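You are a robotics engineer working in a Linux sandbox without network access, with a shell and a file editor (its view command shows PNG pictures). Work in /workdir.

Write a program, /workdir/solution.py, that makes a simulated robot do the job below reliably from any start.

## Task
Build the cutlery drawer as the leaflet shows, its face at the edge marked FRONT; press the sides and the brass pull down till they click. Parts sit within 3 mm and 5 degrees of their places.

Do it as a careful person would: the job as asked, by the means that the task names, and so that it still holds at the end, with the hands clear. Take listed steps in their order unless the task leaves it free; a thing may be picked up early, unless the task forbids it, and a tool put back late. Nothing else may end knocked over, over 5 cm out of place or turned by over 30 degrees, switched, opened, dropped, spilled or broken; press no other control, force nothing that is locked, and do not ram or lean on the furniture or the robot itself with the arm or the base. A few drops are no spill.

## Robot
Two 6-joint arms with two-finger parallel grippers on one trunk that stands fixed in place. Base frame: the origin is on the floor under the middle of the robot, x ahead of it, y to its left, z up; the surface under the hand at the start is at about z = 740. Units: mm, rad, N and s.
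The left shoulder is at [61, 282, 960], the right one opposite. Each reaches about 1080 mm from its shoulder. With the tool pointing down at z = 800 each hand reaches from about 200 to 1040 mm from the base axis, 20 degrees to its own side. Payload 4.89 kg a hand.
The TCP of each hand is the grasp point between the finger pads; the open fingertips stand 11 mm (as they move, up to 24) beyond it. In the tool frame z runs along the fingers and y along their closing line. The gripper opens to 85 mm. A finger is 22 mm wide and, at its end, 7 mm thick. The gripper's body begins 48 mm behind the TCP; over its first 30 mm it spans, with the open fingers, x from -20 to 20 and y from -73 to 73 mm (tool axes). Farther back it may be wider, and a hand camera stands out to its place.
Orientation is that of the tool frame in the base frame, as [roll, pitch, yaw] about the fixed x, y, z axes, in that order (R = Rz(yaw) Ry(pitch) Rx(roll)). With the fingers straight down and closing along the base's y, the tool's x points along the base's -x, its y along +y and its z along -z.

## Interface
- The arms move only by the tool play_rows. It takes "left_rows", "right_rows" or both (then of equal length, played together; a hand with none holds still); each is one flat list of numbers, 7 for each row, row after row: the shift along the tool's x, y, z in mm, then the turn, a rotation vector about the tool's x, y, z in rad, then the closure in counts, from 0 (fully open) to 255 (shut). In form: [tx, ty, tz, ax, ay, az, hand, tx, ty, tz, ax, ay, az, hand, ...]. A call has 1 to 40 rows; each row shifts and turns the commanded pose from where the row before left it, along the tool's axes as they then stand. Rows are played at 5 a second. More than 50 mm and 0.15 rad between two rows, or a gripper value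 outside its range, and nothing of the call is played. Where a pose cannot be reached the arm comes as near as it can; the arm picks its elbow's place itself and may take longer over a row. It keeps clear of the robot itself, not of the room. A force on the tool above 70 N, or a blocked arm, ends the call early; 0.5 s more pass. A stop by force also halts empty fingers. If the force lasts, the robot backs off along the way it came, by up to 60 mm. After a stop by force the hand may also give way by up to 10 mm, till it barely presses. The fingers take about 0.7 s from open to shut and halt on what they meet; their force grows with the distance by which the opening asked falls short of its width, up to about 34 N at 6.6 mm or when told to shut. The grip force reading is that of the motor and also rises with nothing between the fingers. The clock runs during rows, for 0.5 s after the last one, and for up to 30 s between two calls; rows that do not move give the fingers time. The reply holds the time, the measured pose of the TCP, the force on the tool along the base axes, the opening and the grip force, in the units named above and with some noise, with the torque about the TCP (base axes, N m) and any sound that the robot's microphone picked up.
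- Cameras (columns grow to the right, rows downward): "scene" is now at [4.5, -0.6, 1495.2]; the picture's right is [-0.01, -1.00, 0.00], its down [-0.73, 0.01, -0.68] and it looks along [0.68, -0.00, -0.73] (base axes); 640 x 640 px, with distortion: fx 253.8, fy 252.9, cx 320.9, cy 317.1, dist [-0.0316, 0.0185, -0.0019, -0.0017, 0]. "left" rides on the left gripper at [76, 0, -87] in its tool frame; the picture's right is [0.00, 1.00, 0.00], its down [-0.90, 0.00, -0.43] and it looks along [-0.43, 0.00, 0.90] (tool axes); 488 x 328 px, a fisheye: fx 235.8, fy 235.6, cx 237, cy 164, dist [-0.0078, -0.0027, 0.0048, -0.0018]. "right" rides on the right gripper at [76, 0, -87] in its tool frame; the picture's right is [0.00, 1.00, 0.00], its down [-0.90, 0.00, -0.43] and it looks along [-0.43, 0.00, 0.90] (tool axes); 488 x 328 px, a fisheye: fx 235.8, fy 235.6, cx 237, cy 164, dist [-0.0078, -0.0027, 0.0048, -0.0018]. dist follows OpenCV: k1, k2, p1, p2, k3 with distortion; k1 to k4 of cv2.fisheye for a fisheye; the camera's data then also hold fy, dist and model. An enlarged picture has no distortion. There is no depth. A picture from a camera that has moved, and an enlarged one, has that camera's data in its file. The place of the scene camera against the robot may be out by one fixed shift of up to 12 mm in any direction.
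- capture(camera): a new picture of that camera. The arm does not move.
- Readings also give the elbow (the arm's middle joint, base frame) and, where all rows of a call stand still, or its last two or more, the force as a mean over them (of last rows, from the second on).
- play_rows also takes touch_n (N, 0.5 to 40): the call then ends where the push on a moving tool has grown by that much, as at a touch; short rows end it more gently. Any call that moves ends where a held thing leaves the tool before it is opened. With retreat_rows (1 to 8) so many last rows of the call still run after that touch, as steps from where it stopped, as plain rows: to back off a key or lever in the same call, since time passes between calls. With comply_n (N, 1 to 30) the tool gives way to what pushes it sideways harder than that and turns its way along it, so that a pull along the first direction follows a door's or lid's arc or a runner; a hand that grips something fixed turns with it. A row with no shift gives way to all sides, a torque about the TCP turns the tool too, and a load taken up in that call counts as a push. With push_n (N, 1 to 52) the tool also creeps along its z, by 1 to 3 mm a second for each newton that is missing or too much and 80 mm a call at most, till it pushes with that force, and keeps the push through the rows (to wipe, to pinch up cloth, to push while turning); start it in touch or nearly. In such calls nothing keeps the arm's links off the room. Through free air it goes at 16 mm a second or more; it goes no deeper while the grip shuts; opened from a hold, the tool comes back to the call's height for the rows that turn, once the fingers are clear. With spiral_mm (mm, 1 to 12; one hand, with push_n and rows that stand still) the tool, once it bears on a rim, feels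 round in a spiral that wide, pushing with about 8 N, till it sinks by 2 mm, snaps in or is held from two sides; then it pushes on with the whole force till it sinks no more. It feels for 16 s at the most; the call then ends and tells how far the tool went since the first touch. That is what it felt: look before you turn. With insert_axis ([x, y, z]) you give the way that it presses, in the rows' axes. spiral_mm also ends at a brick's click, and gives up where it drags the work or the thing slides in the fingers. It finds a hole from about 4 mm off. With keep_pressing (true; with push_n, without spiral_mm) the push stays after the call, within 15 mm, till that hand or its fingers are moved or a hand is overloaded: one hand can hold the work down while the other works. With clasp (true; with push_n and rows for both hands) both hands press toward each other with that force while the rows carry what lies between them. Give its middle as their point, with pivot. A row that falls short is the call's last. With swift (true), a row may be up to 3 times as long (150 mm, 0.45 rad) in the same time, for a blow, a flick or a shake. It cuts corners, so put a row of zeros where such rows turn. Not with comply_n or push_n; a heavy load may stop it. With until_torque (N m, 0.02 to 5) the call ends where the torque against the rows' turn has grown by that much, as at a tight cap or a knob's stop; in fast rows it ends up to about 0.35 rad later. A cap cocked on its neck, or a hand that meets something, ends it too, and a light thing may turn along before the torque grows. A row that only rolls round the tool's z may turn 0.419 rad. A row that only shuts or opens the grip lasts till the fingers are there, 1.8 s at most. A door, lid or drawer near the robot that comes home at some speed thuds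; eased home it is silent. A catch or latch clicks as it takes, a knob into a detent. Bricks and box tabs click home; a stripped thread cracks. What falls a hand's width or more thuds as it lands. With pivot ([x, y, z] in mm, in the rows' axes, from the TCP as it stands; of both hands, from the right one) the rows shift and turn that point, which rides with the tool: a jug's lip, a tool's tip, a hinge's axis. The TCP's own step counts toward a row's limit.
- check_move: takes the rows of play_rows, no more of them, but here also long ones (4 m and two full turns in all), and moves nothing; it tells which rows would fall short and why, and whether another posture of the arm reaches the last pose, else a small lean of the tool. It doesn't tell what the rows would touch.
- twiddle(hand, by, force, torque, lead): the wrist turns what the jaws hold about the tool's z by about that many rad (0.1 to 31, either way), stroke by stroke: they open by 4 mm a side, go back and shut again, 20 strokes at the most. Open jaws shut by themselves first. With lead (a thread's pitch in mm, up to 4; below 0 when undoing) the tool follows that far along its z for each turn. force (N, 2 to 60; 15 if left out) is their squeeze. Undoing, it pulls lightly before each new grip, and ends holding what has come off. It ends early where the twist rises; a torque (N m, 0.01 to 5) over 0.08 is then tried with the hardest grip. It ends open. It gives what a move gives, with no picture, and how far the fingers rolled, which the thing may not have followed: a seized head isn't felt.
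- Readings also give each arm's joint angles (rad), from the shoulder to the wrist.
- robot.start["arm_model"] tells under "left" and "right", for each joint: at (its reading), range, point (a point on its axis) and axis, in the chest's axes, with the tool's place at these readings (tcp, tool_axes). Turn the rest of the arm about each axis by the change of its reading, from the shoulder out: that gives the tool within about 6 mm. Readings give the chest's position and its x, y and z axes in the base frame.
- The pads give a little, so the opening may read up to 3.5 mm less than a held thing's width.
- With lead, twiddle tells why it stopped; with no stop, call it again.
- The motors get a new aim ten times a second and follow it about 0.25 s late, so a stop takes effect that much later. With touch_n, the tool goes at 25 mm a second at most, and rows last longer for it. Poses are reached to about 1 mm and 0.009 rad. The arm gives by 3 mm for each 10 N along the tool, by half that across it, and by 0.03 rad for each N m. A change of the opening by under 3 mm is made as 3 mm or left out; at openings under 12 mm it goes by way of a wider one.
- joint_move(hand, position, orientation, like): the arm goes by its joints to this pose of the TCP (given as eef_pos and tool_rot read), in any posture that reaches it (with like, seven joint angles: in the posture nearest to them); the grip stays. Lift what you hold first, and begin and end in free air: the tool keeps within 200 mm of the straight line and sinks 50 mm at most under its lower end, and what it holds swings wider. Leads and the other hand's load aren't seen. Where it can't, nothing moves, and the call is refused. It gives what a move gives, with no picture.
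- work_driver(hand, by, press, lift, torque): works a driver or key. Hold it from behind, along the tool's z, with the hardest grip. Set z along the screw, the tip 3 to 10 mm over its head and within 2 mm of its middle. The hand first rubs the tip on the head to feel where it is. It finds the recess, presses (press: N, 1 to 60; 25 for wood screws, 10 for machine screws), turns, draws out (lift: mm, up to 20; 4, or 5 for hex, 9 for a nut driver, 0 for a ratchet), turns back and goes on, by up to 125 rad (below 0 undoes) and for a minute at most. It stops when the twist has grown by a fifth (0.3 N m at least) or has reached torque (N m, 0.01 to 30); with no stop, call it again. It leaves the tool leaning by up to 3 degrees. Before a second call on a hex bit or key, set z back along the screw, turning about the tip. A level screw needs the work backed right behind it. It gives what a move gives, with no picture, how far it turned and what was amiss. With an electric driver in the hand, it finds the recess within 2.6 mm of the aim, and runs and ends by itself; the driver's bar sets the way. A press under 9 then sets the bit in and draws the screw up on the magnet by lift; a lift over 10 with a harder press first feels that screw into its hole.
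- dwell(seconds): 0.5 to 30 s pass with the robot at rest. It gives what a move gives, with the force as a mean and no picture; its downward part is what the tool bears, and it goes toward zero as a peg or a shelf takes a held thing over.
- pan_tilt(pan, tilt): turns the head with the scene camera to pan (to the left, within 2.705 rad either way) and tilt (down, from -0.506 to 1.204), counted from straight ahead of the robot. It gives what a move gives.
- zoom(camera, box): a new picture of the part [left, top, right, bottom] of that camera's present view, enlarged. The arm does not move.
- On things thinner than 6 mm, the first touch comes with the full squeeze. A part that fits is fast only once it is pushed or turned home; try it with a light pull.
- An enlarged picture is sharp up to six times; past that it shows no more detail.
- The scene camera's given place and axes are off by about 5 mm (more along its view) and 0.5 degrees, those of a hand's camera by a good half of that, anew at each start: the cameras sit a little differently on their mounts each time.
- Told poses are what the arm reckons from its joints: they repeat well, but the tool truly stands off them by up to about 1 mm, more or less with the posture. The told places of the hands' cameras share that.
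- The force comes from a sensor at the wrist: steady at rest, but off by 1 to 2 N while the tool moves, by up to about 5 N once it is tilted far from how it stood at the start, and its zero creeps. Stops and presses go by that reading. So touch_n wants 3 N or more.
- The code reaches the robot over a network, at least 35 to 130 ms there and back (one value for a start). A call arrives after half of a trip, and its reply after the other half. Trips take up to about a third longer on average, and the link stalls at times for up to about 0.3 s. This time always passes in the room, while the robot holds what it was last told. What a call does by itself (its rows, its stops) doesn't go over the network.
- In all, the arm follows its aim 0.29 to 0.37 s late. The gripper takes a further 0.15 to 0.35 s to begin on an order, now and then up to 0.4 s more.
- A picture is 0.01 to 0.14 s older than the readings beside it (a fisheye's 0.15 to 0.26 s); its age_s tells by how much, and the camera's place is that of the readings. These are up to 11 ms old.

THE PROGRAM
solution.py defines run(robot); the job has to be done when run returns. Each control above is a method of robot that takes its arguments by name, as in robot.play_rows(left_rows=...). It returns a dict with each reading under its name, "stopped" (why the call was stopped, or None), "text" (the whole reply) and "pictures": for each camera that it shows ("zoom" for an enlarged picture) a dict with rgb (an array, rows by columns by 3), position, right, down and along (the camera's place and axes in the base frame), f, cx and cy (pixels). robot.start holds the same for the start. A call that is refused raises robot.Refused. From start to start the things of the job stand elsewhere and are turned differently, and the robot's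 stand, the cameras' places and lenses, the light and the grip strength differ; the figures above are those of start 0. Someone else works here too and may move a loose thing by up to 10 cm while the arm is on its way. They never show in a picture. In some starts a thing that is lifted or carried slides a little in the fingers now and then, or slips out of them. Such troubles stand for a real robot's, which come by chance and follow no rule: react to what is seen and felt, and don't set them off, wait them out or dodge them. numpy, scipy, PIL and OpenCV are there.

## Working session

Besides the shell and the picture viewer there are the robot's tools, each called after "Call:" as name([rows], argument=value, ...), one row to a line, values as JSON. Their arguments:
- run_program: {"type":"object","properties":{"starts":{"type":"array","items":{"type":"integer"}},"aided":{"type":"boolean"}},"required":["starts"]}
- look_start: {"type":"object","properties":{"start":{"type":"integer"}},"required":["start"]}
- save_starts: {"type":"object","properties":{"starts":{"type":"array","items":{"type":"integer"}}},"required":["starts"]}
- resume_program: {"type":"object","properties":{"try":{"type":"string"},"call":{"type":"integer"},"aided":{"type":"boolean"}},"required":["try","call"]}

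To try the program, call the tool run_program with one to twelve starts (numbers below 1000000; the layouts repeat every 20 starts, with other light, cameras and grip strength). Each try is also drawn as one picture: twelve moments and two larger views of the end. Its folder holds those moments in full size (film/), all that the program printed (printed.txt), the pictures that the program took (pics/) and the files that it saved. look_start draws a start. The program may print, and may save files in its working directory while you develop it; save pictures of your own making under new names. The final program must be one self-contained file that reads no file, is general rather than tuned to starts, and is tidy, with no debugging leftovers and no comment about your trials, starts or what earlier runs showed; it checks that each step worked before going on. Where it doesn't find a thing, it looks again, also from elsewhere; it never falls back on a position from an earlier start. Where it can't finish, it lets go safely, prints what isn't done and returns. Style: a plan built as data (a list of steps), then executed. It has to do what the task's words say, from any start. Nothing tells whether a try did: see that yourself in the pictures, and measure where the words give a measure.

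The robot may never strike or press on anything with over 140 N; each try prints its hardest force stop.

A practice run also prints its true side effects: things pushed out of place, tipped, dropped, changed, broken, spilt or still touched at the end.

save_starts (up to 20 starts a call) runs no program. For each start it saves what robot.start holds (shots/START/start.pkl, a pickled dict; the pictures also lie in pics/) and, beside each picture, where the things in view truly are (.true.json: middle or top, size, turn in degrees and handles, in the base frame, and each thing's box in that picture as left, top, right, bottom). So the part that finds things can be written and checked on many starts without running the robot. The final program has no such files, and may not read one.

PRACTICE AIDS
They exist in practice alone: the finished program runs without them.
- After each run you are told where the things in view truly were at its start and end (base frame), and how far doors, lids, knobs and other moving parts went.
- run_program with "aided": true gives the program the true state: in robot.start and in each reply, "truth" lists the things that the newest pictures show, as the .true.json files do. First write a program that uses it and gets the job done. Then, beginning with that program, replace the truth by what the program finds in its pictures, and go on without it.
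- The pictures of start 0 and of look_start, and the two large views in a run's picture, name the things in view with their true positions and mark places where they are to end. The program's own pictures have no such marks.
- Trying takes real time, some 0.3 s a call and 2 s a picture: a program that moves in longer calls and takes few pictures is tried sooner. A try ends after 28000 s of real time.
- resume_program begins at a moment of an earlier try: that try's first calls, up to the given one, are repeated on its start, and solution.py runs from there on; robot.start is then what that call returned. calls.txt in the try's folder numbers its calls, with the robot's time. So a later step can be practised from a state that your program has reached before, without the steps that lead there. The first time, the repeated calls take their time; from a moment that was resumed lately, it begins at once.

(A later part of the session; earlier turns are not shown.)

```bash
cd /workdir && cat src/00_head.py src/10_geometry.py src/20_shapes.py
```

```text
"""Build the cutlery drawer of the leaflet with two arms.

The parts are found by fitting their edges to the cameras' pictures.  Every grasp and every
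way is planned against box models of the parts and of the gripper.  Lengths are in mm, angles
in rad, and a pose is a 4 x 4 matrix in the robot's base frame.
"""
import copy
import itertools
from dataclasses import dataclass, replace
from functools import cached_property, lru_cache

import cv2
import numpy as np
from scipy.spatial.transform import Rotation

HANDS = ("left", "right")


class Setback(Exception):
    """Something did not go as planned; the step may be tried again."""


# ---------------------------------------------------------------------------------------------
# Poses and boxes
# ---------------------------------------------------------------------------------------------

X, Y, Z = np.eye(3)


def unit(v):
    return v / np.maximum(np.linalg.norm(v, axis=-1, keepdims=True), 1e-9)


def make_pose(place=(0, 0, 0), turn=(0, 0, 0)):
    """The pose with this origin and this rotation vector."""
    pose = np.eye(4)
    pose[:3, :3] = cv2.Rodrigues(np.array(turn, float))[0]
    pose[:3, 3] = place
    return pose


def shift(x=0.0, y=0.0, z=0.0):
    pose = np.eye(4)
    pose[:3, 3] = x, y, z
    return pose


def spin(axis, angle):
    return make_pose(turn=np.asarray(axis) * angle)


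def inverse(pose):
    out = np.eye(4)
    out[:3, :3] = pose[:3, :3].T
    out[:3, 3] = -pose[:3, :3].T @ pose[:3, 3]
    return out


def carry(pose, points):
    """Points of a pose's own frame, in the frame that the pose is given in."""
    return np.asarray(points) @ pose[:3, :3].T + pose[:3, 3]


def rotation_vector(pose):
    return Rotation.from_matrix(pose[:3, :3]).as_rotvec()


def difference(pose, reference):
    """Shift and turn that lead from the reference to the pose, in the reference's axes."""
    step = inverse(reference) @ pose
    return np.r_[step[:3, 3], rotation_vector(step)]


def heading(pose):
    return np.arctan2(pose[1, 0], pose[0, 0])


def wrap(angle):
    return (angle + np.pi) % (2 * np.pi) - np.pi


def moved_to(pose, place):
    out = pose.copy()
    out[:3, 3] = place
    return out


def level(pose):
    """The pose without its tilt."""
    return shift(*pose[:3, 3]) @ spin(Z, heading(pose))


def within(region, points):
    """Which points lie over the rectangle, given by its least and its greatest x and y."""
    return np.all((points[..., :2] > region[0]) & (points[..., :2] < region[1]), -1)


class Boxes:
    """A set of oriented boxes."""

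    CORNERS = np.array(list(itertools.product((-1.0, 1.0), repeat=3)))

    def __init__(self, centres=(), axes=(), halves=()):
        self.centres = np.reshape(centres, (-1, 3))
        self.axes = np.reshape(axes, (-1, 3, 3))
        self.halves = np.reshape(halves, (-1, 3))

    @classmethod
    def spans(cls, *spans):
        """Boxes given as (x0, x1, y0, y1, z0, z1)."""
        ends = np.array(spans, float).reshape(-1, 3, 2)
        return cls(ends.mean(2), np.tile(np.eye(3), (len(ends), 1, 1)), np.ptp(ends, axis=2) / 2)

    @classmethod
    def bars(cls, starts, ends, widths, depths, side=X):
        """Boxes that run from the starts to the ends; their depth lies toward the side."""
        starts, ends = np.array(starts, float), np.array(ends, float)
        along = unit(ends - starts)
        across = unit(np.cross(along, side))
        halves = np.broadcast_arrays(np.linalg.norm(ends - starts, axis=1), widths, depths)
        return cls((starts + ends) / 2, np.stack([along, across, np.cross(along, across)], 2),
                   np.transpose(halves) / 2)

    def __len__(self):
        return len(self.centres)

    def __add__(self, other):
        return Boxes(np.r_[self.centres, other.centres], np.r_[self.axes, other.axes],
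                     np.r_[self.halves, other.halves])

    def __getitem__(self, which):
        return Boxes(self.centres[which], self.axes[which], self.halves[which])

    def at(self, pose):
        return Boxes(carry(pose, self.centres), pose[:3, :3] @ self.axes, self.halves)

    def grown(self, margin):
        return Boxes(self.centres, self.axes, np.maximum(self.halves + margin, 0.01))

    def corners(self):
        local = self.CORNERS * self.halves[:, None]
        return self.centres[:, None] + local @ self.axes.transpose(0, 2, 1)

    def extents(self):
        """Half sizes along the axes of the frame."""
        return (np.abs(self.axes) @ self.halves[..., None])[..., 0]

    def lowest(self):
        return (self.centres - self.extents())[:, 2].min()

    def gap(self, other, enough=40.0):
        """A lower bound on the distance to the other boxes; negative where they overlap."""
        apart = (np.abs(self.centres[:, None] - other.centres)
                 - self.extents()[:, None] - other.extents()).max(2)
        i, j = np.nonzero(apart < enough)
        if not len(i):
            return enough
        a, b = self.axes[i].transpose(0, 2, 1), other.axes[j].transpose(0, 2, 1)
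        crossed = unit(np.cross(a[:, :, None], b[:, None]).reshape(-1, 9, 3))
        lines = np.concatenate([a, b, crossed], 1)
        gaps = (np.abs(lines @ (self.centres[i] - other.centres[j])[..., None])
                - np.abs(lines @ self.axes[i]) @ self.halves[i][..., None]
                - np.abs(lines @ other.axes[j]) @ other.halves[j][..., None])[..., 0]
        gaps[np.linalg.norm(lines, axis=2) < 0.5] = -np.inf
        return min(gaps.max(1).min(), enough)

    def contain(self, points):
        """Which of the points lie inside a box."""
        local = ((points[:, None] - self.centres)[:, :, None] @ self.axes)[:, :, 0]
        return (np.abs(local) < self.halves).all(2).any(1)

    def depths(self, eye, rays):
        """How far each ray, a unit vector from the eye, goes till it meets a box."""
        depths = np.full(len(rays), np.inf)
        offsets = self.centres - eye
        misses = (offsets ** 2).sum(1) - np.maximum(rays @ offsets.T, 0) ** 2
        i, j = np.nonzero(misses < (self.halves ** 2).sum(1))
        start = -(offsets[:, None] @ self.axes)[:, 0][j]
        ways = (rays[i, None] @ self.axes[j])[:, 0]
        ways[np.abs(ways) < 1e-9] = 1e-9
        first, second = (-self.halves[j] - start) / ways, (self.halves[j] - start) / ways
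        enters, leaves = np.minimum(first, second).max(1), np.maximum(first, second).min(1)
        met = (enters < leaves) & (enters > 0)
        np.minimum.at(depths, i[met], enters[met])
        return depths

    def hide(self, eye, points):
        """Which of the points the boxes hide from the eye."""
        return self.depths(eye, unit(points - eye)) < np.linalg.norm(points - eye, axis=1)


# ---------------------------------------------------------------------------------------------
# The parts.  Each has x along its length, y across it and z up, about its middle.
# ---------------------------------------------------------------------------------------------

HALF_TURN = {"x": spin(X, np.pi), "y": spin(Y, np.pi), "z": spin(Z, np.pi)}


@dataclass
class Edges:
    """Points on a shape's edges.  The normals of the two faces that meet there are as long as
    these faces are wide.  Details are the edges that tell the shape from its likes."""
    points: np.ndarray
    tangents: np.ndarray
    normals: np.ndarray
    details: np.ndarray

    def __getitem__(self, which):
        return Edges(*(values[which] for values in vars(self).values()))

    def __add__(self, other):
        return Edges(*map(np.concatenate, zip(vars(self).values(), vars(other).values())))

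    def at(self, pose):
        turn = pose[:3, :3].T
        return Edges(carry(pose, self.points), self.tangents @ turn, self.normals @ turn,
                     self.details)


def convex_edges(solid, cuts, spacing):
    """The outer edges of what is left of the solid boxes once the cuts are taken away."""
    boxes = solid + cuts
    points, axes, owners = [], [], []
    for owner, (centre, half) in enumerate(zip(boxes.centres, boxes.halves)):
        for axis, signs in itertools.product(range(3), itertools.product((-1, 1), repeat=2)):
            count = max(int(2 * half[axis] / spacing), 2 * int(half[axis] > 1.2))
            for along in (np.arange(count) + 0.5) / max(count, 1) * 2 - 1:
                points.append(centre + half * np.roll([along, *signs], axis))
                axes.append(np.roll(np.eye(3), -axis, 0))
                owners.append(owner)
    points, axes, owners = np.array(points), np.array(axes), np.array(owners)
    sides = np.array(list(itertools.product((-1.0, 1.0), repeat=2)))
    probes = [points + 0.1 * side @ axes[:, 1:] for side in sides]
    filled = np.array([solid.contain(probe) & ~cuts.contain(probe) for probe in probes]).T
    widths = np.maximum(2 * axes[:, [2, 1]] @ boxes.halves[owners][..., None], 4)
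    normals = -sides[filled.argmax(1)][:, :, None] * axes[:, 1:] * widths
    return Edges(points, axes[:, 0], normals, owners > 0)[filled.sum(1) == 1]


def hole_rim(centre, radius):
    angles = np.linspace(0, 2 * np.pi, 12, endpoint=False)
    outward = np.c_[np.cos(angles), np.sin(angles), 0 * angles]
    return Edges(centre + radius * outward, np.cross(Z, outward),
                 np.tile(2 * radius * Z, (12, 2, 1)), np.ones(12, bool))


class Shape:
    """A kind of part: its colour, its solid boxes, the boxes to hold it by, its edges, the half
    turns that leave it alike and, if it clicks home, the places on its top to press on."""

    def __init__(self, colour, size, solid=None, cuts=(), alike="", spacing=4.0, catches=()):
        self.colour, self.half, self.catches = colour, np.array(size) / 2, catches
        self.hull = self.holds = Boxes(np.zeros(3), np.eye(3), self.half)
        self.boxes = self.hull if solid is None else Boxes.spans(*solid)
        self.edges = convex_edges(self.boxes, Boxes.spans(*cuts), spacing)
        self.symmetries = [np.eye(4)] + [HALF_TURN[axis] for axis in alike]


def grooves(size, side, places, width, depth):
    _, y, z = np.array(size) / 2
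    return [(x - width / 2, x + width / 2, side * y, side * (y - depth), -z, z) for x in places]


def board(colour, size, front_grooves=(), back_grooves=(), alike="y"):
    """A board whose corners are tapered to lead it into its grooves."""
    cuts = grooves(size, -1, front_grooves, 8.6, 4) + grooves(size, 1, back_grooves, 8.6, 4)
    shape = Shape(colour, size, cuts=cuts, alike=alike, spacing=3.0)
    points = shape.edges.points
    inside = shape.half - np.abs(points)
    near_end, near_top = np.clip(1 - inside[:, 0] / 10, 0, 1), np.clip(1 - inside[:, 2] / 8, 0, 1)
    points[:, 0] -= np.sign(points[:, 0]) * 2.0 * near_end * near_top
    points[:, 1] *= 1 - 1.4 / shape.half[1] * near_end * near_top
    return shape


def side_shape(inner_face):
    size = (270, 14, 68)
    dowels = [(x - 3.5, x + 3.5, -3.5, 3.5, -43, -34) for x in (-100, 100)]
    return Shape("pine", size, [(-135, 135, -7, 7, -34, 34), *dowels],
                 grooves(size, inner_face, (-123, 58, 123), 12.6, 5), spacing=3.0,
                 catches=((0, 0), (-100, 0), (100, 0)))


def bottom_shape():
    shape = Shape("pine", (260, 270, 12), alike="z")
    for x, y in itertools.product((-123, 123), (-100, 100)):
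        shape.edges += hole_rim((x, y, 6), 4.3)
    return shape


def face_shape():
    hooks = [(side * 95, side * 115, *span) for side in (-1, 1)
             for span in ((9.5, 32.5, 29.5, 31.5), (29, 32.5, 9.5, 29.5))]
    shape = Shape("white", (290, 19, 95), [(-145, 145, -9.5, 9.5, -47.5, 47.5), *hooks],
                  [(-26, 26, -9.5, 9.5, 44.5, 47.5)], spacing=3.0)
    shape.holds += Boxes.spans(*((x - 10, x + 10, 9.5, 32.5, 9.5, 31.5) for x in (-105, 105)))
    return shape


def till_shape():
    walls = [(-114, 114, side * 23, side * 28, -7, 11) for side in (-1, 1)]
    walls += [(x - 3, x + 3, -23, 23, -7, 11) for x in (-111, 0, 111)]
    shape = Shape("pine", (228, 56, 22), [(-114, 114, -28, 28, -11, -7), *walls], alike="z")
    shape.holds = shape.hull + shape.boxes[[1, 2, 4]]
    return shape


def pull_shape():
    legs = [(-25, 25, y - 1.5, y + 1.5, -8, 5) for y in (-19.5, -3, 19.5)]
    return Shape("brass", (50, 42, 16), [(-25, 25, -21, 21, 5, 8), *legs],
                 [(-25, 25, -4.6, -3.6, 7.6, 8)], spacing=2.0, catches=((0, 9), (0, 7)))


LONG_SLOTS, SHORT_SLOTS = (-58, 0, 58), (-38.7, 38.7)
SHAPES = {
    "bottom": bottom_shape(),
    "left side": side_shape(-1),
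    "right side": side_shape(1),
    "inner front": board("pine", (241.4, 12, 68), back_grooves=LONG_SLOTS),
    "back": board("pine", (241.4, 12, 68), front_grooves=SHORT_SLOTS),
    "cross divider": board("walnut", (241.4, 12, 45), LONG_SLOTS, SHORT_SLOTS),
    "long divider": board("walnut", (176.4, 8, 45), alike="xyz"),
    "short divider": board("walnut", (60.4, 8, 45), alike="xyz"),
    "face": face_shape(),
    "pull": pull_shape(),
    "till": till_shape(),
    "leaflet": Shape("white", (430, 4, 305), spacing=8.0),
}
```

```bash
cd /workdir && cat src/30_pictures.py src/40_search.py
```

```text
# ---------------------------------------------------------------------------------------------
# Pictures, and the fit of shapes to them
# ---------------------------------------------------------------------------------------------

TABLE = 740.0
TINTS = {"table": ((-0.2, 0.17), (-0.04, 0.04), (-0.7, 0.4)),
         "pine": ((0.3, 1.25), (0.035, 0.17), (-1.2, 1.2)),
         "walnut": ((0.58, 1.5), (-0.11, 0.035), (-1.9, 0.35)),
         "brass": ((0.9, 2.2), (0.17, 0.6), (-1.6, 0.7)),
         "white": ((0.06, 0.6), (-0.06, 0.06), (0.16, 1.4))}


class Estimate:
    """A pose that is being measured: a prior, and a shift and turn about a pivot's axes whose
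    expected sizes are the spread."""

    def __init__(self, prior, spread, pivot=None):
        self.prior, self.spread = prior, np.array(spread, float)
        self.pivot = shift(*prior[:3, 3]) if pivot is None else pivot
        self.change, self.pose = np.zeros(6), prior

    def adjust(self, step):
        self.change = self.change + step
        change = make_pose(self.change[:3], self.change[3:])
        self.pose = self.pivot @ change @ inverse(self.pivot) @ self.prior


class Picture:
    """A picture with its camera, whose told pose the mount corrects, and the arms' boxes."""

    def __init__(self, data, mount, arms):
        self.rgb, self.mount, self.arms = data["rgb"], mount, arms
        self.told = np.eye(4)
        self.told[:3] = np.column_stack([data[k] for k in ("right", "down", "along", "position")])
        self.focal = np.array([data["f"], data.get("fy", data["f"])])
        self.centre = np.array([data["cx"], data["cy"]]) - 0.5
        self.fisheye = data["dist"] if data.get("model") == "fisheye" else None
        self.size = np.array(self.rgb.shape[1::-1])

    @property
    def pose(self):
        return self.told @ self.mount.pose

    @property
    def eye(self):
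        return self.pose[:3, 3]

    def project(self, points):
        local = carry(inverse(self.pose), points)
        if self.fisheye is None:
            return self.centre + self.focal * local[..., :2] / np.maximum(local[..., 2:], 1.0)
        radius = np.hypot(local[..., :1], local[..., 1:2]) + 1e-9
        angle = np.arctan2(radius, local[..., 2:])
        bent = angle * np.polyval([*self.fisheye[::-1], 1], np.minimum(angle, 1.3) ** 2)
        return self.centre + self.focal * local[..., :2] * bent / radius

    def rays(self, pixels):
        flat = (pixels - self.centre) / self.focal
        depth = np.ones(flat.shape[:-1] + (1,))
        if self.fisheye is not None:
            angle = np.linalg.norm(flat, axis=-1, keepdims=True) + 1e-9
            depth = angle / np.tan(angle)
        return unit(np.concatenate([flat, depth], -1)) @ self.pose[:3, :3].T

    def shows(self, pixels, margin=4):
        u, v = pixels[..., 0], pixels[..., 1]
        width, height = self.size - 1 - margin
        inside = (u > margin) & (u < width) & (v > margin) & (v < height)
        if self.fisheye is None:
            return inside
        return inside & (np.hypot(u - self.centre[0], v - self.centre[1]) < self.focal[0] - margin)

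    def scale(self, points):
        """Pixels for each mm at these points."""
        local = carry(inverse(self.pose), points)
        distance = local[..., 2] if self.fisheye is None else np.linalg.norm(local, axis=-1)
        return self.focal[0] / np.maximum(distance, 20.0)

    @staticmethod
    def sample(image, pixels):
        """The image at rows of pixels."""
        return cv2.remap(image, pixels.astype(np.float32), None, cv2.INTER_LINEAR,
                         borderMode=cv2.BORDER_REPLICATE)

    @property
    def smooth(self):
        return cv2.GaussianBlur(self.rgb.astype(np.float32), (0, 0), 0.8)

    @cached_property
    def slopes(self):
        """The structure tensor (xx, xy, yy) of the colours, and the brightness."""
        smooth = self.smooth
        dx, dy = (cv2.Sobel(smooth, -1, *order, scale=1 / 8) for order in ((1, 0), (0, 1)))
        return np.dstack([values.mean(2) for values in (dx * dx, dx * dy, dy * dy, smooth)])

    @cached_property
    def grain(self):
        """The contrast that mere noise has in this picture."""
        xx, _, yy, brightness = cv2.split(self.slopes[::3, ::3])
        return np.percentile((np.sqrt(xx + yy) / (brightness + 40))[brightness > 50], 40)

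    @cached_property
    def colours(self):
        """A mask for each colour.  The cameras' white balance varies, so a pixel's warmth,
        greenness and lightness are counted from those of the blue table."""
        red, green, blue = cv2.split(np.log(self.smooth + 6))
        tints = cv2.merge([red - blue, green - (red + blue) / 2, (red + green + blue) / 3])
        spots = np.mgrid[450:1100:10, -650:650:10, TABLE:TABLE + 1].reshape(3, -1).T
        spots = spots[self.shows(self.project(spots))]
        pixels = self.project(spots[~self.arms.hide(self.eye, spots)])
        seen = tints[tuple(pixels.astype(int).T[::-1])]
        seen = seen[seen[:, 2] > 3.9] if np.any(seen[:, 2] > 3.9) else tints.reshape(-1, 3)
        table = np.median(seen[seen[:, 0] < np.percentile(seen[:, 0], 15) + 0.12], 0)
        return {colour: cv2.inRange(tints, *(np.array(bounds).T + table)) > 0
                for colour, bounds in TINTS.items()}

    @cached_property
    def ridges(self):
        """The pixels on thin edges, the direction across each, and for each of eight directions
        the distance from every pixel to the nearest edge that runs so, in quarter pixels."""
        xx, xy, yy, brightness = np.moveaxis(cv2.GaussianBlur(self.slopes, (0, 0), 0.7), 2, 0)
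        contrast = np.sqrt(np.hypot(xx - yy, 2 * xy)) / (brightness + 40)
        angle = np.arctan2(2 * xy, xx - yy) / 2
        across = np.dstack([np.cos(angle), np.sin(angle)])
        pixels = np.dstack(np.meshgrid(*map(np.arange, self.size)))
        on_edge = contrast > 0.008 + 1.6 * self.grain
        for side in (-1, 1):
            on_edge &= contrast >= self.sample(contrast, pixels + side * across)
        near = [np.abs(wrap(2 * angle - k * np.pi / 4)) < 0.75 for k in range(8)]
        distances = (cv2.distanceTransform(np.uint8(~(on_edge & n)), cv2.DIST_L2, 3) for n in near)
        quarters = [np.uint8(4 * np.minimum(distance, 63) + 0.5) for distance in distances]
        return pixels[on_edge], across[on_edge], np.array(quarters)

    def depths(self, boxes):
        """For every pixel, how far away the nearest of the boxes or the arms is."""
        pixels = np.dstack(np.meshgrid(*(np.arange(2, n + 2, 4) for n in self.size)))
        depths = (boxes + self.arms).depths(self.eye, self.rays(pixels).reshape(-1, 3))
        depths = np.float32(np.minimum(depths, 1e4)).reshape(pixels.shape[:2])
        return cv2.erode(depths, np.ones((3, 3), np.uint8)).repeat(4, 0).repeat(4, 1)

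    def on_level(self, pixels, heights):
        """The points at these heights that the pixels show."""
        rays = self.rays(pixels)
        return self.eye + rays * (heights - self.eye[2]) / np.minimum(rays[..., 2:], -0.05)

    def visible(self, edges, blockers):
        """The edge points that this picture should show."""
        toward = unit(self.eye - edges.points)
        widths = (edges.normals @ toward[..., None]).max((1, 2)) * self.scale(edges.points)
        end_on = np.abs((edges.tangents * toward).sum(1)) > 0.97
        edges = edges[(widths > 2.5) & ~end_on & self.shows(self.project(edges.points))]
        nearer = edges.points + 1.5 * unit(self.eye - edges.points)
        return edges[~(blockers + self.arms).hide(self.eye, nearer)]

    def match(self, edges, reach):
        """Look across each edge point, as far as the reach, for the picture's own edge.

        Gives the direction across, how far along it that edge lies in pixels, and how clear
        it is, from 0 to 1."""
        pixels = self.project(edges.points)
        along = unit(self.project(edges.points + edges.tangents) - pixels)
        across = np.c_[-along[:, 1], along[:, 0]]
        limit = np.clip(reach * self.scale(edges.points), 1.5, 40)[:, None]
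        steps = np.arange(-np.ceil(limit.max()) - 1, np.ceil(limit.max()) + 2)
        line = pixels[:, None] + steps[:, None] * across[:, None]
        xx, xy, yy, brightness = np.moveaxis(
            sum(self.sample(self.slopes, line + k * along[:, None]) for k in (-1, 0, 1)) / 3, 2, 0)
        nx, ny = across[:, :1], across[:, 1:]
        crossing = xx * nx * nx + 2 * xy * nx * ny + yy * ny * ny
        strength = np.sqrt(np.maximum(crossing - 2 * (xx + yy - crossing), 0))
        before, here, after = strength[:, :-2], strength[:, 1:-1], strength[:, 2:]
        contrast = here / (brightness[:, 1:-1] + 40)
        clarity = np.clip((contrast - self.grain) / (0.008 + self.grain), 0, 1)
        clarity *= (here >= before) & (here > after) & (np.abs(steps[1:-1]) <= limit + 0.5)
        best = (clarity * contrast ** 0.5 * np.exp(-1.5 * (steps[1:-1] / limit) ** 2)).argmax(1)
        before, here, after, clarity = (values[np.arange(len(best)), best]
                                        for values in (before, here, after, clarity))
        fraction = 0.5 * (after - before) / np.maximum(2 * here - before - after, 1e-6)
        return across, steps[1:-1][best] + np.clip(fraction, -0.5, 0.5), clarity


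@dataclass
class Sighting:
    """A shape that is to be fitted to a picture, with the boxes that may hide it."""
    picture: Picture
    shape: Shape
    estimate: Estimate
    blockers: Boxes

    def visible(self):
        """The edge points to look for, in the shape's own frame."""
        pose = self.estimate.pose
        blockers = self.blockers + self.shape.boxes.grown(-1.2).at(pose)
        return self.picture.visible(self.shape.edges.at(pose), blockers).at(inverse(pose))

    def support(self):
        """The visible edge points, and how well the picture bears out each one."""
        edges = self.visible().at(self.estimate.pose)
        if not len(edges.points):
            return edges, np.zeros(0)
        _, offsets, clarity = self.picture.match(edges, 1.0)
        allowed = np.hypot(0.8, 0.45 * self.picture.scale(edges.points))
        return edges, clarity * np.exp(-0.5 * (offsets / allowed) ** 2)

    def equations(self, edges, reach, unknowns):
        """Weighted rows and right sides of the linear system that moves edges onto edges."""
        picture = self.picture
        edges = edges.at(self.estimate.pose)
        across, offsets, clarity = picture.match(edges, reach)
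        pixels, scale = picture.project(edges.points), picture.scale(edges.points)
        slope = np.column_stack([((picture.project(edges.points + 0.1 * axis) - pixels)
                                  * across).sum(1) * 10 for axis in np.eye(3)])
        rows = np.zeros((len(offsets), 6 * len(unknowns)))
        for estimate, pivot, sign in ((self.estimate, self.estimate.pivot, 1),
                                      (picture.mount, picture.told, -1)):
            if estimate in unknowns:
                local = slope @ pivot[:3, :3]
                lever = carry(inverse(pivot), edges.points) - estimate.change[:3]
                first = 6 * unknowns.index(estimate)
                rows[:, first:first + 6] = sign * np.c_[local, np.cross(lever, local)]
        tolerance = np.hypot(0.5, 0.35 * reach * scale)
        weights = np.sqrt(clarity) / (1 + (offsets / tolerance) ** 2) / np.hypot(1.0, 0.6 * scale)
        return rows * weights[:, None], offsets * weights


def fit(sightings, unknowns, reaches=(3.0, 1.5, 0.8)):
    """Adjust the unknown estimates till the shapes' edges lie on those of the pictures.

    Returns how far each unknown's six numbers may still be off."""
    firmness = 1 / np.concatenate([estimate.spread for estimate in unknowns]) ** 2
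    for reach in reaches:
        seen = [(sighting, sighting.visible()) for sighting in sightings]
        for _ in range(3):
            matrix = np.diag(firmness)
            side = -firmness * np.concatenate([estimate.change for estimate in unknowns])
            for sighting, edges in seen:
                if len(edges.points):
                    rows, offsets = sighting.equations(edges, reach, unknowns)
                    matrix += rows.T @ rows
                    side += rows.T @ offsets
            for estimate, step in zip(unknowns, np.linalg.solve(matrix, side).reshape(-1, 6)):
                estimate.adjust(step)
    return np.sqrt(np.diag(np.linalg.inv(matrix))).reshape(-1, 6)


# ---------------------------------------------------------------------------------------------
# The search for a shape whose pose is not known
# ---------------------------------------------------------------------------------------------

RESTING = (6.0, 6.0, 0.7, 0.004, 0.004, 0.06)
LEANING = (8.0, 8.0, 10.0, 0.12, 0.12, 0.08)
FAR_REACHES = (10.0, 5.0, 2.5, 1.2, 0.8)
LOOKALIKES = {"inner front": "back", "back": "inner front",
              "left side": "right side", "right side": "left side"}


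class Scan:
    """Rates many poses of a shape at once against one picture.  The rest is the shape's pose
    but for its place on the table and its turn about the upright."""

    def __init__(self, picture, depths, shape, rest):
        self.picture, self.depths, self.rest = picture, depths, rest
        self.random = np.random.default_rng(0)
        self.coloured = picture.colours[shape.colour]
        edges, up = shape.edges, rest[2, :3]
        open_above = ~shape.boxes.grown(-1.2).hide(2000 * up, edges.points + 1.5 * up)
        upper = ((unit(edges.normals) @ up).max(1) > 0.4) & open_above
        self.level_edges = edges[upper & (np.abs(edges.tangents @ up) < 0.2)].at(rest)
        self.probes = (edges[self.random.choice(np.flatnonzero(upper), 56)]
                       + edges[self.random.choice(np.flatnonzero(~upper), 32)])
        self.weights = np.r_[np.ones(56), np.full(32, 0.6)]

    def guesses(self, region):
        """Poses that lay one of the shape's upper edges on an edge of the right colour."""
        picture = self.picture
        pixels, across, _ = picture.ridges
        columns, rows = pixels.T
        patches = cv2.erode(np.uint8(self.coloured), np.ones((3, 3), np.uint8))
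        tops = picture.on_level(pixels, self.level_edges.points[:, 2].max())
        wanted = ((cv2.dilate(patches, np.ones((7, 7), np.uint8))[rows, columns] > 0)
                  & (np.linalg.norm(tops - picture.eye, axis=1) < self.depths[rows, columns])
                  & within(region, tops))
        count = min(4 * wanted.sum(), 3000)
        if count < 100:
            return np.zeros((0, 4, 4))
        chosen = self.random.choice(np.flatnonzero(wanted), count)
        edges = self.level_edges[self.random.integers(len(self.level_edges.points), size=count)]
        along = across[chosen] @ [[0, 1], [-1, 0]] * self.random.choice((-1, 1), (count, 1))
        first = picture.on_level(pixels[chosen], edges.points[:, 2:])
        ways = picture.on_level(pixels[chosen] + along, edges.points[:, 2:]) - first
        yaws = np.arctan2(*ways.T[1::-1]) - np.arctan2(*edges.tangents.T[1::-1])
        turns = Rotation.from_rotvec(yaws[:, None] * Z).as_matrix()
        poses = np.tile(self.rest, (count, 1, 1))
        poses[:, :3, :3] = turns @ self.rest[:3, :3]
        poses[:, :2, 3] = (first - (turns @ edges.points[..., None])[..., 0])[:, :2]
        return poses[np.argsort(-self.rate(poses, 6.0, slice(0, 72, 4)))[:400]]

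    def rate(self, poses, tolerance, which=slice(None)):
        """How well each pose agrees with the picture's edges and colours, from 0 to 1."""
        picture, probes, weights = self.picture, self.probes[which], self.weights[which]
        turns, places = poses[:, :3, :3].transpose(0, 2, 1), poses[:, None, :3, 3]
        eyes = ((picture.eye - places) @ poses[:, :3, :3])[:, 0]
        planes = probes.normals @ probes.points[..., None]
        facing = ((probes.normals @ eyes.T).T > planes.T).any(1)
        points = probes.points @ turns + places
        pixels = picture.project(points)
        along = picture.project(points + probes.tangents @ turns) - pixels
        inner = picture.project((probes.points - 2 * unit(probes.normals).sum(1)) @ turns + places)
        shown = picture.shows(pixels) & picture.shows(inner)
        at, inside = (tuple(np.moveaxis(np.rint(p[..., ::-1]).astype(int) * shown[..., None], 2, 0))
                      for p in (pixels, inner))
        shown &= np.linalg.norm(points - picture.eye, axis=2) < self.depths[at]
        direction = np.rint(np.arctan2(along[..., 0], -along[..., 1]) * 8 / np.pi).astype(int) % 8
        misses = picture.ridges[2][(direction, *at)] / (4 + 4 * tolerance * picture.scale(places))
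        values = np.maximum(1 - 0.7 * misses, 0.3) * (0.2 + 0.8 * self.coloured[inside])
        return (np.where(shown, values, 0.35) * facing) @ weights / (facing @ weights + 1e-6)

    def climb(self, poses, spread, tries=32):
        """Improve each pose by trying smaller and smaller random changes."""
        for size in (1.0, 0.6, 0.4, 0.2):
            changes = self.random.normal(size=(len(poses), tries, 6)) * size * np.array(spread)
            changes *= self.random.random(changes.shape) < 0.6
            changes[:, 0] = 0
            trials = np.repeat(poses, tries, 0)
            turns = Rotation.from_rotvec(changes[..., 3:].reshape(-1, 3)).as_matrix()
            trials[:, :3, :3] = turns @ trials[:, :3, :3]
            trials[:, :3, 3] += changes[..., :3].reshape(-1, 3)
            rates = self.rate(trials, 1 + 5 * size).reshape(-1, tries)
            poses = trials[np.arange(len(poses)) * tries + rates.argmax(1)]
        return poses, rates.max(1)


def distinct(poses, rates, count, apart):
    """The best rated poses that differ from each other."""
    marks = np.concatenate([poses[:, :3, 3], 40 * poses[:, :3, :3].reshape(-1, 9)], 1)
    rates, chosen = rates.copy(), []
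    while len(chosen) < count and rates.max(initial=0) > 0:
        chosen.append(rates.argmax())
        rates[np.linalg.norm(marks - marks[chosen[-1]], axis=1) < apart] = 0
    return poses[chosen]


def tipped(pictures, shape, pose, known):
    """The likeliest poses that come of tipping the shape about a long edge or about an end."""
    hinges = [(shape.half * (0, y, z), X, 0.6) for y in (-1, 1) for z in (-1, 1)]
    hinges += [(shape.half * (x, 0, 0), unit(np.cross(pose[2, :3], X)), 0.25) for x in (-1, 1)]
    poses = np.array([pose @ shift(*place) @ spin(axis, angle) @ shift(*-place)
                      for place, axis, most in hinges for angle in np.linspace(-most, most, 40)])
    scans = (Scan(picture, picture.depths(known), shape, pose) for picture in pictures)
    return distinct(poses, sum(scan.rate(poses, 3.0) for scan in scans), 4, 8)


def has_room(shape, pose, known):
    """Whether the shape keeps out of the known boxes, but for a corner that may have moved one."""
    inside = np.mgrid[-0.9:0.9:9j, -0.4:0.4:2j, -0.7:0.7:3j].reshape(3, -1).T * shape.half
    return shape.boxes.at(pose).gap(known) > -7 or known.contain(carry(pose, inside)).mean() < 0.1


def candidates(pictures, shape, rests, spread, known, region, count):
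    """The likeliest poses of the shape in a region of the table."""
    found, ratings = [np.zeros((0, 4, 4))], [np.zeros(0)]
    for picture in pictures:
        depths = picture.depths(known)
        for rest in rests:
            scan = Scan(picture, depths, shape, rest)
            poses = scan.guesses(region)
            rates = scan.rate(poses, 5.0)
            poses = distinct(poses, rates * (rates > 0.42), 8, 12)
            if len(poses):
                poses, rates = scan.climb(poses, spread)
                found.append(poses)
                ratings.append(rates * (rates > 0.42) * within(region, poses[:, :3, 3])
                               * [has_room(shape, pose, known) for pose in poses])
    return distinct(np.concatenate(found), np.concatenate(ratings), count, 8)


@dataclass
class Finding:
    """A fitted pose.  The score tells what share of the shape the pictures bear out, the merit
    how much that is in all, and the evidence how much its details speak for it rather than for
    a like one."""
    pose: np.ndarray
    score: float
    merit: float
    evidence: float


def judge(pictures, shape, pose, known):
    borne_out, total, evidence = 0.0, 12.0, 0.0
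    for picture in pictures:
        edges, support = Sighting(picture, shape, Estimate(pose, RESTING), known).support()
        inner = picture.project(edges.points - 2 * unit(edges.normals).sum(1))
        columns, rows = np.clip(inner.astype(int), 0, picture.size - 1).T
        coloured = picture.colours[shape.colour][rows, columns]
        weights = (np.where((unit(edges.normals)[..., 2] > 0.4).any(1), 1.0, 0.35)
                   * np.minimum(picture.scale(edges.points), 1) ** 2)
        borne_out += weights @ (support * (0.5 + 0.5 * coloured))
        total += weights.sum()
        evidence += (weights * (support - 0.45))[edges.details].sum()
    return Finding(pose, borne_out / total, borne_out - 0.33 * total, evidence)


def likeliest(findings):
    """Of the findings that fit about equally well, the one that explains the most; or None."""
    findings = list(filter(None, findings))
    least = max((finding.score for finding in findings), default=0) - 0.1
    return max((finding for finding in findings if finding.score > least),
               key=lambda finding: finding.merit, default=None)


def refine(pictures, shape, pose, spread, known, reaches=(3.0, 1.5, 0.8), mounts=()):
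    estimate = Estimate(pose, spread)
    sightings = [Sighting(picture, shape, estimate, known) for picture in pictures]
    fit(sightings, [estimate, *mounts], reaches)
    return judge(pictures, shape, estimate.pose, known)


def turned_about(pose):
    """The other poses that give a part the same outline, but for those that turn it upside down."""
    return [pose @ HALF_TURN[axis] for axis in ("z" if pose[2, 2] > 0.9 else "xyz")]


def depth_in_table(shape, pose):
    return max(0, TABLE - shape.boxes.at(pose).lowest())


def identify(name, poses, pictures, spread, known, rivals):
    """The best of the poses at which the pictures show this part rather than one of its rivals."""
    shape, findings = SHAPES[name], []
    for pose in poses:
        fitted = refine(pictures, shape, pose, spread, known)
        if spread is LEANING:
            fitted = likeliest([fitted, refine(pictures, shape, pose, spread, known, FAR_REACHES)])
        ways = [fitted, *(judge(pictures, shape, way, known) for way in turned_about(fitted.pose))]
        best = max(ways, key=lambda way: way.evidence - 2 * depth_in_table(shape, way.pose))
        if best is not fitted:
            best = refine(pictures, shape, best.pose, spread, known, (1.5, 0.8))
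        others = [judge(pictures, SHAPES[rival], way.pose, known).evidence
                  for rival in rivals for way in ways]
        if has_room(shape, best.pose, known) and best.evidence >= max(others, default=-np.inf):
            findings.append(best)
    return likeliest(findings)
```

```bash
cd /workdir && cat src/50_arm.py src/60_world.py src/75_cell.py
```

```text
# ---------------------------------------------------------------------------------------------
# The arms
# ---------------------------------------------------------------------------------------------

FULL_OPENING = 85.0
POINT_DOWN = np.diag([-1.0, 1.0, -1.0, 1.0])
CAMERA_MOUNT = shift(76, 0, -87) @ spin(Y, -0.445)
TURN_LIMIT = 3.02
LINK_WIDTHS = np.array([120.0, 115.0, 95.0, 90.0, 90.0, 85.0])
JOINT_CAPS = np.array([60.0, 57.0, 47.0, 45.0, 45.0, 0.0])


def tip_reach(opening):
    """How far the fingertips stand beyond the TCP."""
    return 24.0 - 57.0 * (1 - np.sqrt(1 - ((opening / 2 - 6.5) / 57.0) ** 2))


@lru_cache(maxsize=None)
def gripper_boxes(opening):
    """The gripper with its camera, in the tool frame; the first four boxes are the fingers."""
    pad, tip = opening / 2, tip_reach(opening)
    knuckle = 57 + 5 * opening / FULL_OPENING, -63 - 24 * opening / FULL_OPENING
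    layers = [(11, pad, pad + 7.5, tip - 38, tip),
              (11, pad + 3, pad + 13, tip - 38, tip - 10),
              (14, pad, pad + 21, tip - 45, tip - 38),
              (14, pad, pad + 31.5, tip - 57, tip - 45),
              (19, 7 + pad / 4, pad + 20, -60, tip - 50),
              (20, 0, knuckle[0] + 7, -95, -56)]
    spans = [(-x, x, side * y0, side * y1, z0, z1)
             for x, y0, y1, z0, z1 in layers for side in (-1, 1)]
    couplers = Boxes.bars([(0, side * (pad + 25.5), tip - 51) for side in (-1, 1)],
                          [(0, side * knuckle[0], knuckle[1]) for side in (-1, 1)], 13, 22)
    body = Boxes.spans(*spans, (-19, 19, -36, 36, -62, -51), (-30, 30, -42, 42, -88, -64),
                       (-40, 40, -44, 44, -200, -88), (-58, -30, -18, 18, -126, -79))
    camera = Boxes.spans((-13, 13, -16, 16, -30, -1), (-48, -13, -7, 7, -24, -11))
    return body + couplers + camera.at(CAMERA_MOUNT)


def look_down(place, yaw=0.0):
    return shift(*place) @ spin(Z, yaw) @ POINT_DOWN


@dataclass
class Posture:
    """How an arm stands: its reach to spare, its last joint's angle and its links' ends."""
    spare: float
    turn: float
    links: np.ndarray

    @property
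    def feasible(self):
        return self.spare > -2 and abs(self.turn) < TURN_LIMIT

    @property
    def easy(self):
        """Whether there is room left for corrections."""
        return self.spare > 4 and abs(self.turn) < TURN_LIMIT - 0.05

    @property
    def strain(self):
        return max(0, 30 - self.spare) / 25 + 10 * max(0, abs(self.turn) - TURN_LIMIT + 0.2)

    def boxes(self, overhangs=0.0):
        """The links, each longer at both ends by its overhang."""
        more = unit(np.diff(self.links, axis=0)) * np.reshape(overhangs, (-1, 1))
        return Boxes.bars(self.links[:-1] - more, self.links[1:] + more, LINK_WIDTHS, LINK_WIDTHS,
                          X + 0.3 * Y)


class Arm:
    """One arm: its kinematics, its moves and its load, whose pose in the tool frame is the hold."""

    def __init__(self, link, side):
        self.link, self.side = link, side
        self.sign = 1.0 if side == "left" else -1.0
        model = link.readings["arm_model"][side]
        points, across = np.array(model["point"]), unit(np.array(model["axis"][1]))
        in_plane = points - np.outer((points - points[0]) @ across, across)
        tool_z = np.array(model["tool_axes"])[2]
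        wrist_axis = np.array(model["axis"][5])
        wrist = points[5] + wrist_axis * ((points[6] - points[5]) @ wrist_axis)
        self.base = np.array(link.readings["chest position"]) + points[0]
        self.upper = np.linalg.norm(in_plane[3] - in_plane[1])
        self.fore = np.linalg.norm(in_plane[4] - in_plane[3])
        self.offset = (wrist - points[0]) @ across
        self.wrist_length = abs((wrist - points[4]) @ wrist_axis)
        self.tool_length = abs((model["tcp"] - wrist) @ tool_z)
        self.aim, self.closure = self.pose, 0
        self.load, self.hold, self.grasp = None, None, None

    @property
    def pose(self):
        pose = shift(*self.link.readings[f"{self.side}_eef_pos"])
        angles = self.link.readings[f"{self.side}_tool_rot"]
        pose[:3, :3] = Rotation.from_euler("xyz", angles).as_matrix()
        return pose

    @property
    def opening(self):
        return self.link.readings[f"{self.side}_gripper_width"]

    @property
    def force(self):
        return np.array(self.link.readings[f"{self.side}_force"])

    def boxes(self, overhangs=0.0):
        gripper = gripper_boxes(round(self.opening)).at(self.pose)
        return gripper + self.posture(self.pose).boxes(overhangs)

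    def moving(self):
        """The boxes of the gripper and its load, in the tool frame."""
        gripper = gripper_boxes(round(self.opening))
        return gripper + self.load.shape.boxes.at(self.hold) if self.load else gripper

    def posture(self, pose):
        """The elbow-up posture that gives this pose."""
        wrist = pose[:3, 3] - self.tool_length * pose[:3, 2] - self.base
        radius = max(np.hypot(*wrist[:2]), 200.0)
        azimuth = np.arctan2(wrist[1], wrist[0]) - np.arcsin(self.offset / radius)
        ahead = np.array([np.cos(azimuth), np.sin(azimuth), 0.0])
        across = np.array([-ahead[1], ahead[0], 0.0])
        tool_ahead, tool_up = pose[:3, 2] @ ahead, pose[2, 2]
        bend = np.hypot(tool_ahead, tool_up)
        wrist_axis = (tool_ahead * Z - tool_up * ahead) / max(bend, 1e-6)
        end = wrist - self.wrist_length * wrist_axis - self.offset * across
        span = np.linalg.norm(end)
        spare = min(self.upper + self.fore - 4 - span, span - 260, 400 * (bend - 0.45))
        cosine = (span ** 2 + self.upper ** 2 - self.fore ** 2) / (2 * span * self.upper)
        rise = np.arctan2(end[2], end @ ahead) + np.arccos(np.clip(cosine, -1, 1))
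        elbow = self.upper * (np.cos(rise) * ahead + np.sin(rise) * Z)
        inside = self.offset * across
        links = self.base + np.array([inside, elbow + inside, elbow, end, end + inside, wrist,
                                      wrist + 140 * pose[:3, 2]])
        turn = np.arctan2(wrist_axis @ pose[:3, 1], -wrist_axis @ pose[:3, 0])
        return Posture(spare, turn, links)

    def way(self, start, goal, step=45.0, turn_step=0.13):
        """Poses on the straight way to the goal; the wrist turns round the side it has room on."""
        axis = np.cross(start[:3, 2], goal[:3, 2])
        swing = unit(axis) * np.arctan2(np.linalg.norm(axis), start[:3, 2] @ goal[:3, 2])
        twist = heading(inverse(make_pose(turn=swing) @ start) @ goal)
        by_joint = self.posture(goal).turn - self.posture(start).turn
        twist += 2 * np.pi * round((by_joint - twist) / (2 * np.pi))
        travel = goal[:3, 3] - start[:3, 3]
        count = int(max(1, np.ceil(np.linalg.norm(travel) / step),
                        np.ceil(np.hypot(twist, np.linalg.norm(swing)) / turn_step)))
        return [moved_to(make_pose(turn=swing * t) @ start @ spin(Z, twist * t),
                         start[:3, 3] + travel * t) for t in np.arange(1, count + 1) / count]

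    def rows(self, poses):
        """The rows that lead through the poses, with the aim that each one leaves."""
        rows, aims, aim = [], [], self.aim
        for pose in poses:
            step = difference(pose, aim)
            step = np.r_[step[:3].round(1), step[3:].round(4)]
            aim = aim @ make_pose(step[:3], step[3:])
            rows.append([*map(float, step), self.closure])
            aims.append(aim)
        return rows, aims

    def play(self, poses, **options):
        """Move through the poses; returns why the move was stopped, or None."""
        for first in range(0, len(poses), 40):
            rows, aims = self.rows(poses[first:first + 40])
            reply = self.link.call("play_rows", **{f"{self.side}_rows": sum(rows, [])}, **options)
            self.aim = self.pose if reply["stopped"] or "push_n" in options else aims[-1]
            if self.load:
                self.follow_load(reply["stopped"] or "")
            if reply["stopped"]:
                return reply["stopped"]
        return None

    def follow_load(self, stop):
        self.load.pose = self.pose @ self.hold
        if "left the tool" in stop or self.opening < self.grasp.width - 4.5:
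            part, self.load = self.load, None
            part.lose()
            raise Setback(f"the {part.name} slipped out of the {self.side} hand")

    def move(self, *goals, step=45.0):
        """Go through free air, on straight ways through the goals, and come to rest at the last."""
        poses = [self.aim]
        for goal in goals:
            poses += self.way(poses[-1], goal, step)
        for _ in range(3):
            stopped = self.play(poses[1:] + poses[-1:])
            if stopped:
                raise Setback(f"the {self.side} hand was stopped: {stopped}")
            astray = np.abs(difference(self.pose, goals[-1]))
            if astray[:3].max() < 1.0 and astray[3:].max() < 0.009:
                return
            self.aim = self.pose
            poses = [self.aim, *self.way(self.aim, goals[-1])]
        if astray[:3].max() > 6:
            raise Setback(f"the {self.side} hand fell short of its goal")

    def touch(self, goal, force):
        """Go slowly toward the goal; returns whether something was met on the way."""
        return self.play(self.way(self.aim, goal, 4.0), touch_n=force) is not None

    def set_opening(self, opening):
        closure = int(round(255 * (1 - np.clip(opening / FULL_OPENING, 0, 1))))
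        if closure != self.closure:
            self.closure = closure
            self.play([self.aim])


class Link:
    """The line to the robot; it keeps the newest readings, and counts the catches that hold."""

    def __init__(self, robot):
        self.robot = robot
        self.readings = dict(robot.start)
        self.latched, self.popped = 0, False

    def call(self, control, **arguments):
        try:
            reply = getattr(self.robot, control)(**arguments)
        except self.robot.Refused as refusal:
            raise Setback(f"{control} was refused: {refusal}") from refusal
        self.readings.update(reply)
        heard = reply["text"].partition("heard:")[2].partition("\n")[0]
        self.latched += heard.count("snap") + heard.count("click") - heard.count("pop")
        self.popped |= "pop" in heard
        return reply


# ---------------------------------------------------------------------------------------------
# What is known of the things on the table
# ---------------------------------------------------------------------------------------------

RACK_FLOOR, RACK_HEIGHT = 10.0, 22.0


def seat(name, x, y, foot=12.0, yaw=0.0):
    """A part's pose in the bottom's frame: x to the right, y away from the edge marked FRONT."""
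    return shift(x, y, foot - 6 + SHAPES[name].half[2]) @ spin(Z, yaw)


@dataclass(eq=False)
class Part:
    """A thing with its pose, None while that isn't known, and its seat once it is built in."""
    name: str
    pose: np.ndarray = None
    seat: np.ndarray = None
    last_pose: np.ndarray = None

    @property
    def shape(self):
        return SHAPES[self.name]

    def boxes(self):
        return self.shape.boxes.at(self.pose)

    def lose(self):
        self.last_pose, self.pose, self.seat = self.pose, None, None


def joined(boxes):
    return sum(boxes, Boxes())


def upright(shape, pose):
    """Of the poses that leave the shape alike, the one whose z points most upward."""
    return max((pose @ turn for turn in shape.symmetries), key=lambda alike: round(alike[2, 2], 1))


def squared(pose):
    """The pose, turned so that the axis that is nearest to the upright is truly upright."""
    axis = pose[:3, np.abs(pose[2, :3]).argmax()]
    turn = np.cross(axis * np.sign(axis[2]), Z)
    return moved_to(spin(unit(turn), np.arcsin(np.linalg.norm(turn))) @ pose, pose[:3, 3])


def nearest_alike(shape, pose, other):
    """Of the poses that leave the shape alike, the one nearest to the other."""
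    likes = (pose @ turn for turn in shape.symmetries)
    return min(likes, key=lambda alike: apart(shape, alike, other))


def apart(shape, pose, other):
    """How far the shape's corners move, at the most, from one pose to the other."""
    corners = shape.hull.corners()[0]
    return np.linalg.norm(carry(pose, corners) - carry(other, corners), axis=1).max()


def rack_slot(shape, pose):
    """The piece of rack under a part that stands in one."""
    foot = pose[2, 3] - shape.half[2] - TABLE
    if abs(pose[2, 2]) < 0.999 or abs(foot - RACK_FLOOR) > 3.5 or shape.half[1] > 10:
        return Boxes()
    length, width = min(shape.half[0] + 5, 66), shape.half[1] + 8
    slot = Boxes.spans((-length, length, -width, width, 0, RACK_HEIGHT))
    return slot.at(shift(*pose[:2, 3], TABLE) @ spin(Z, heading(pose)))


class World:
    """The parts, the leaflet, the racks and the table's extent."""

    def __init__(self, names):
        self.bottom, self.leaflet = Part("bottom", seat=np.eye(4)), Part("leaflet")
        self.parts = [self.bottom] + [Part(name) for name in names]
        self.racks, self.drawer_doubted = Boxes(), False
        self.table = np.array([[400.0, -650.0], [1300.0, 650.0]])

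    @property
    def built(self):
        return [part for part in self.parts if part.seat is not None]

    @property
    def loose(self):
        return [part for part in self.parts if part.seat is None and part.pose is not None]

    def next_part(self, name):
        """A part of this name that isn't built in yet."""
        return next(part for part in self.parts if part.name == name and part.seat is None)

    def solids(self, without=()):
        """The boxes of the parts and the leaflet."""
        boxes = joined(part.boxes() for part in self.parts
                       if part.pose is not None and part not in without)
        if self.leaflet.pose is None or self.leaflet in without:
            return boxes
        foot = self.leaflet.pose @ shift(z=-self.leaflet.shape.half[2])
        prop = Boxes.spans((-215, 215, 80, 220, 0, 110)).at(
            shift(*foot[:3, 3]) @ spin(Z, heading(foot)))
        return boxes + self.leaflet.boxes().grown(10) + prop

    def obstacles(self, without=()):
        return self.solids(without) + self.racks

    def racked(self, part):
        slot = rack_slot(part.shape, part.pose)
        return len(slot) > 0 and slot.grown(-6).gap(self.racks) < 0

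    def on_table(self, boxes, margin):
        return within(self.table + [[margin], [-margin]], boxes.corners()).all()

    def settled(self, shape, pose):
        """The pose, set squarely on the table or in a rack if it nearly is, and never too low."""
        square, corners = squared(pose), shape.boxes.at(pose).corners()
        rests = [shift(z=TABLE + floor - shape.hull.at(square).lowest()) @ square
                 for floor in (0, RACK_FLOOR)]
        rest = min(rests, key=lambda rest: apart(shape, rest, pose))
        if apart(shape, rest, pose) < 5.5:
            return rest
        return shift(z=np.max(TABLE - corners[within(self.table, corners), 2], initial=0)) @ pose

    def accept(self, part, finding, least):
        """Note a finding that scores well enough; returns whether the part's pose is known."""
        if finding and finding.score >= least:
            part.pose = upright(part.shape, self.settled(part.shape, finding.pose))
        return part.pose is not None

    def around(self, place, distance):
        """The region of the table that lies round a place."""
        return np.clip(place[:2] + [[-distance], [distance]], *self.table)

    def set_drawer(self, pose):
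        for part in self.built:
            part.pose = pose @ part.seat

    def drawer(self):
        """The bottom and what is built on it, as one shape without the edges in its joints."""
        shape = copy.copy(self.bottom.shape)
        solids = [part.shape.boxes.at(part.seat) for part in self.built]
        shape.boxes, shape.edges = joined(solids), shape.edges[:0]
        for index, part in enumerate(self.built):
            edges = part.shape.edges.at(part.seat)
            others = joined(solids[:index] + solids[index + 1:]).grown(1.5)
            shape.edges += edges[~others.contain(edges.points)]
        return shape

    def imagined(self):
        """A copy to try plans in."""
        other = copy.copy(self)
        other.parts = [copy.copy(part) for part in self.parts]
        other.bottom = other.parts[0]
        return other


# ---------------------------------------------------------------------------------------------
# The robot in its surroundings
# ---------------------------------------------------------------------------------------------

HAND_MOUNT = (1.8, 1.8, 4.5, 0.004, 0.004, 0.004)
SCENE_MOUNT = (10.0, 10.0, 12.0, 0.01, 0.01, 0.01)
HAND_DRIFT = (0.4, 0.5, 0.7, 0.002, 0.002, 0.0015)
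SCENE_DRIFT = (1.5, 1.5, 2.0, 0.0005, 0.0005, 0.002)
REST_PLACE = np.array([420.0, 680.0, 1030.0])


def surroundings(place, radius):
    return place + radius * np.array([X, -X, Y, -Y])


class Cell:
    """The arms, the cameras and what is known of the table."""

    def __init__(self, robot, names):
        self.link, self.world = Link(robot), World(names)
        self.arms = [Arm(self.link, side) for side in HANDS]
        self.mounts = {side: Estimate(np.eye(4), HAND_MOUNT) for side in HANDS}
        self.mounts["scene"] = Estimate(np.eye(4), SCENE_MOUNT)
        self.overview = self.picture(robot.start["pictures"]["scene"], "scene")

    @property
    def clicked(self):
        """Whether a part that isn't counted as built in yet has clicked home."""
        return self.link.latched > sum(bool(part.shape.catches) for part in self.world.built)

    def other(self, arm):
        return self.arms[1 - self.arms.index(arm)]

    def picture(self, data, camera):
        arms = joined(arm.boxes(JOINT_CAPS) for arm in self.arms)
        return Picture(data, self.mounts[camera], arms)

    def capture(self, arm):
        reply = self.link.call("capture", camera=arm.side)
        return self.picture(reply["pictures"][arm.side], arm.side)

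    def zoom(self, camera, view, points):
        """An enlarged picture of the part of the camera's view that shows the points."""
        pixels = view.project(points)
        low, high = pixels.min(0), pixels.max(0)
        size = np.clip((high - low).max() + 6, view.size.max() / 7, view.size.min())
        corner = np.clip((low + high - size) / 2, 0, view.size - size)
        box = [int(value) for value in (*corner, *(corner + size))]
        reply = self.link.call("zoom", camera=camera, box=box)
        return self.picture(reply["pictures"]["zoom"], camera)

    def from_afar(self, place, radius):
        """The scene camera's picture of what lies within the radius of a place."""
        return self.zoom("scene", self.overview, surroundings(place, radius))

    def close_ups(self, arm, part, from_afar=()):
        """The hand's picture of the part, enlarged too if that is small.  Where the scene camera's
        picture of some parts is added, both cameras get mounts that may be fitted to agree."""
        pictures = [self.capture(arm)]
        corners = part.shape.hull.at(part.pose).grown(12).corners()[0]
        if np.ptp(pictures[0].project(corners), axis=0).max() < 220:
            pictures.append(self.zoom(arm.side, pictures[0], corners))
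        if from_afar:
            mount = Estimate(self.mounts[arm.side].pose, HAND_DRIFT)
            for picture in pictures:
                picture.mount = mount
            corners = joined(each.boxes() for each in from_afar).grown(15).corners()
            pictures.append(self.zoom("scene", self.overview, corners.reshape(-1, 3)))
            pictures[-1].mount = Estimate(self.mounts["scene"].pose, SCENE_DRIFT)
        return pictures

    def route(self, arm, goal):
        obstacles = self.world.obstacles(without=[arm.load]) + self.other(arm).boxes()
        return plan_route(arm, goal, obstacles)

    def travel(self, arm, goal):
        """Move the arm, with its load, clear of all that is known."""
        route = self.route(arm, goal)
        if route is None:
            raise Setback(f"the {arm.side} hand has no clear way")
        arm.move(*route)

    def rest(self, arm):
        """Take the arm out of the way."""
        pose = look_down(REST_PLACE * (1, arm.sign, 1))
        if np.linalg.norm(arm.pose[:3, 3] - pose[:3, 3]) > 20:
            self.travel(arm, pose)

    def engage(self, arm):
        """Leave the table to this arm."""
        self.rest(self.other(arm))

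    def view(self, arm, target, distance, turn=0.0):
        """A picture of the target by the arm's camera, or None if the arm can't get there."""
        pose = viewpoint(arm, target, distance, turn, self.world.obstacles(without=[arm.load]))
        if pose is None or self.other(arm).load:
            return None
        self.engage(arm)
        route = self.route(arm, pose)
        if route is None:
            return None
        arm.move(*route)
        if not arm.load:
            arm.set_opening(FULL_OPENING)
        return self.capture(arm)

    def nearest(self, place):
        """The arms, first the one that is at work or else nearer to the place."""
        return sorted(self.arms, key=lambda arm: (not arm.load, np.linalg.norm(arm.base - place)))
```

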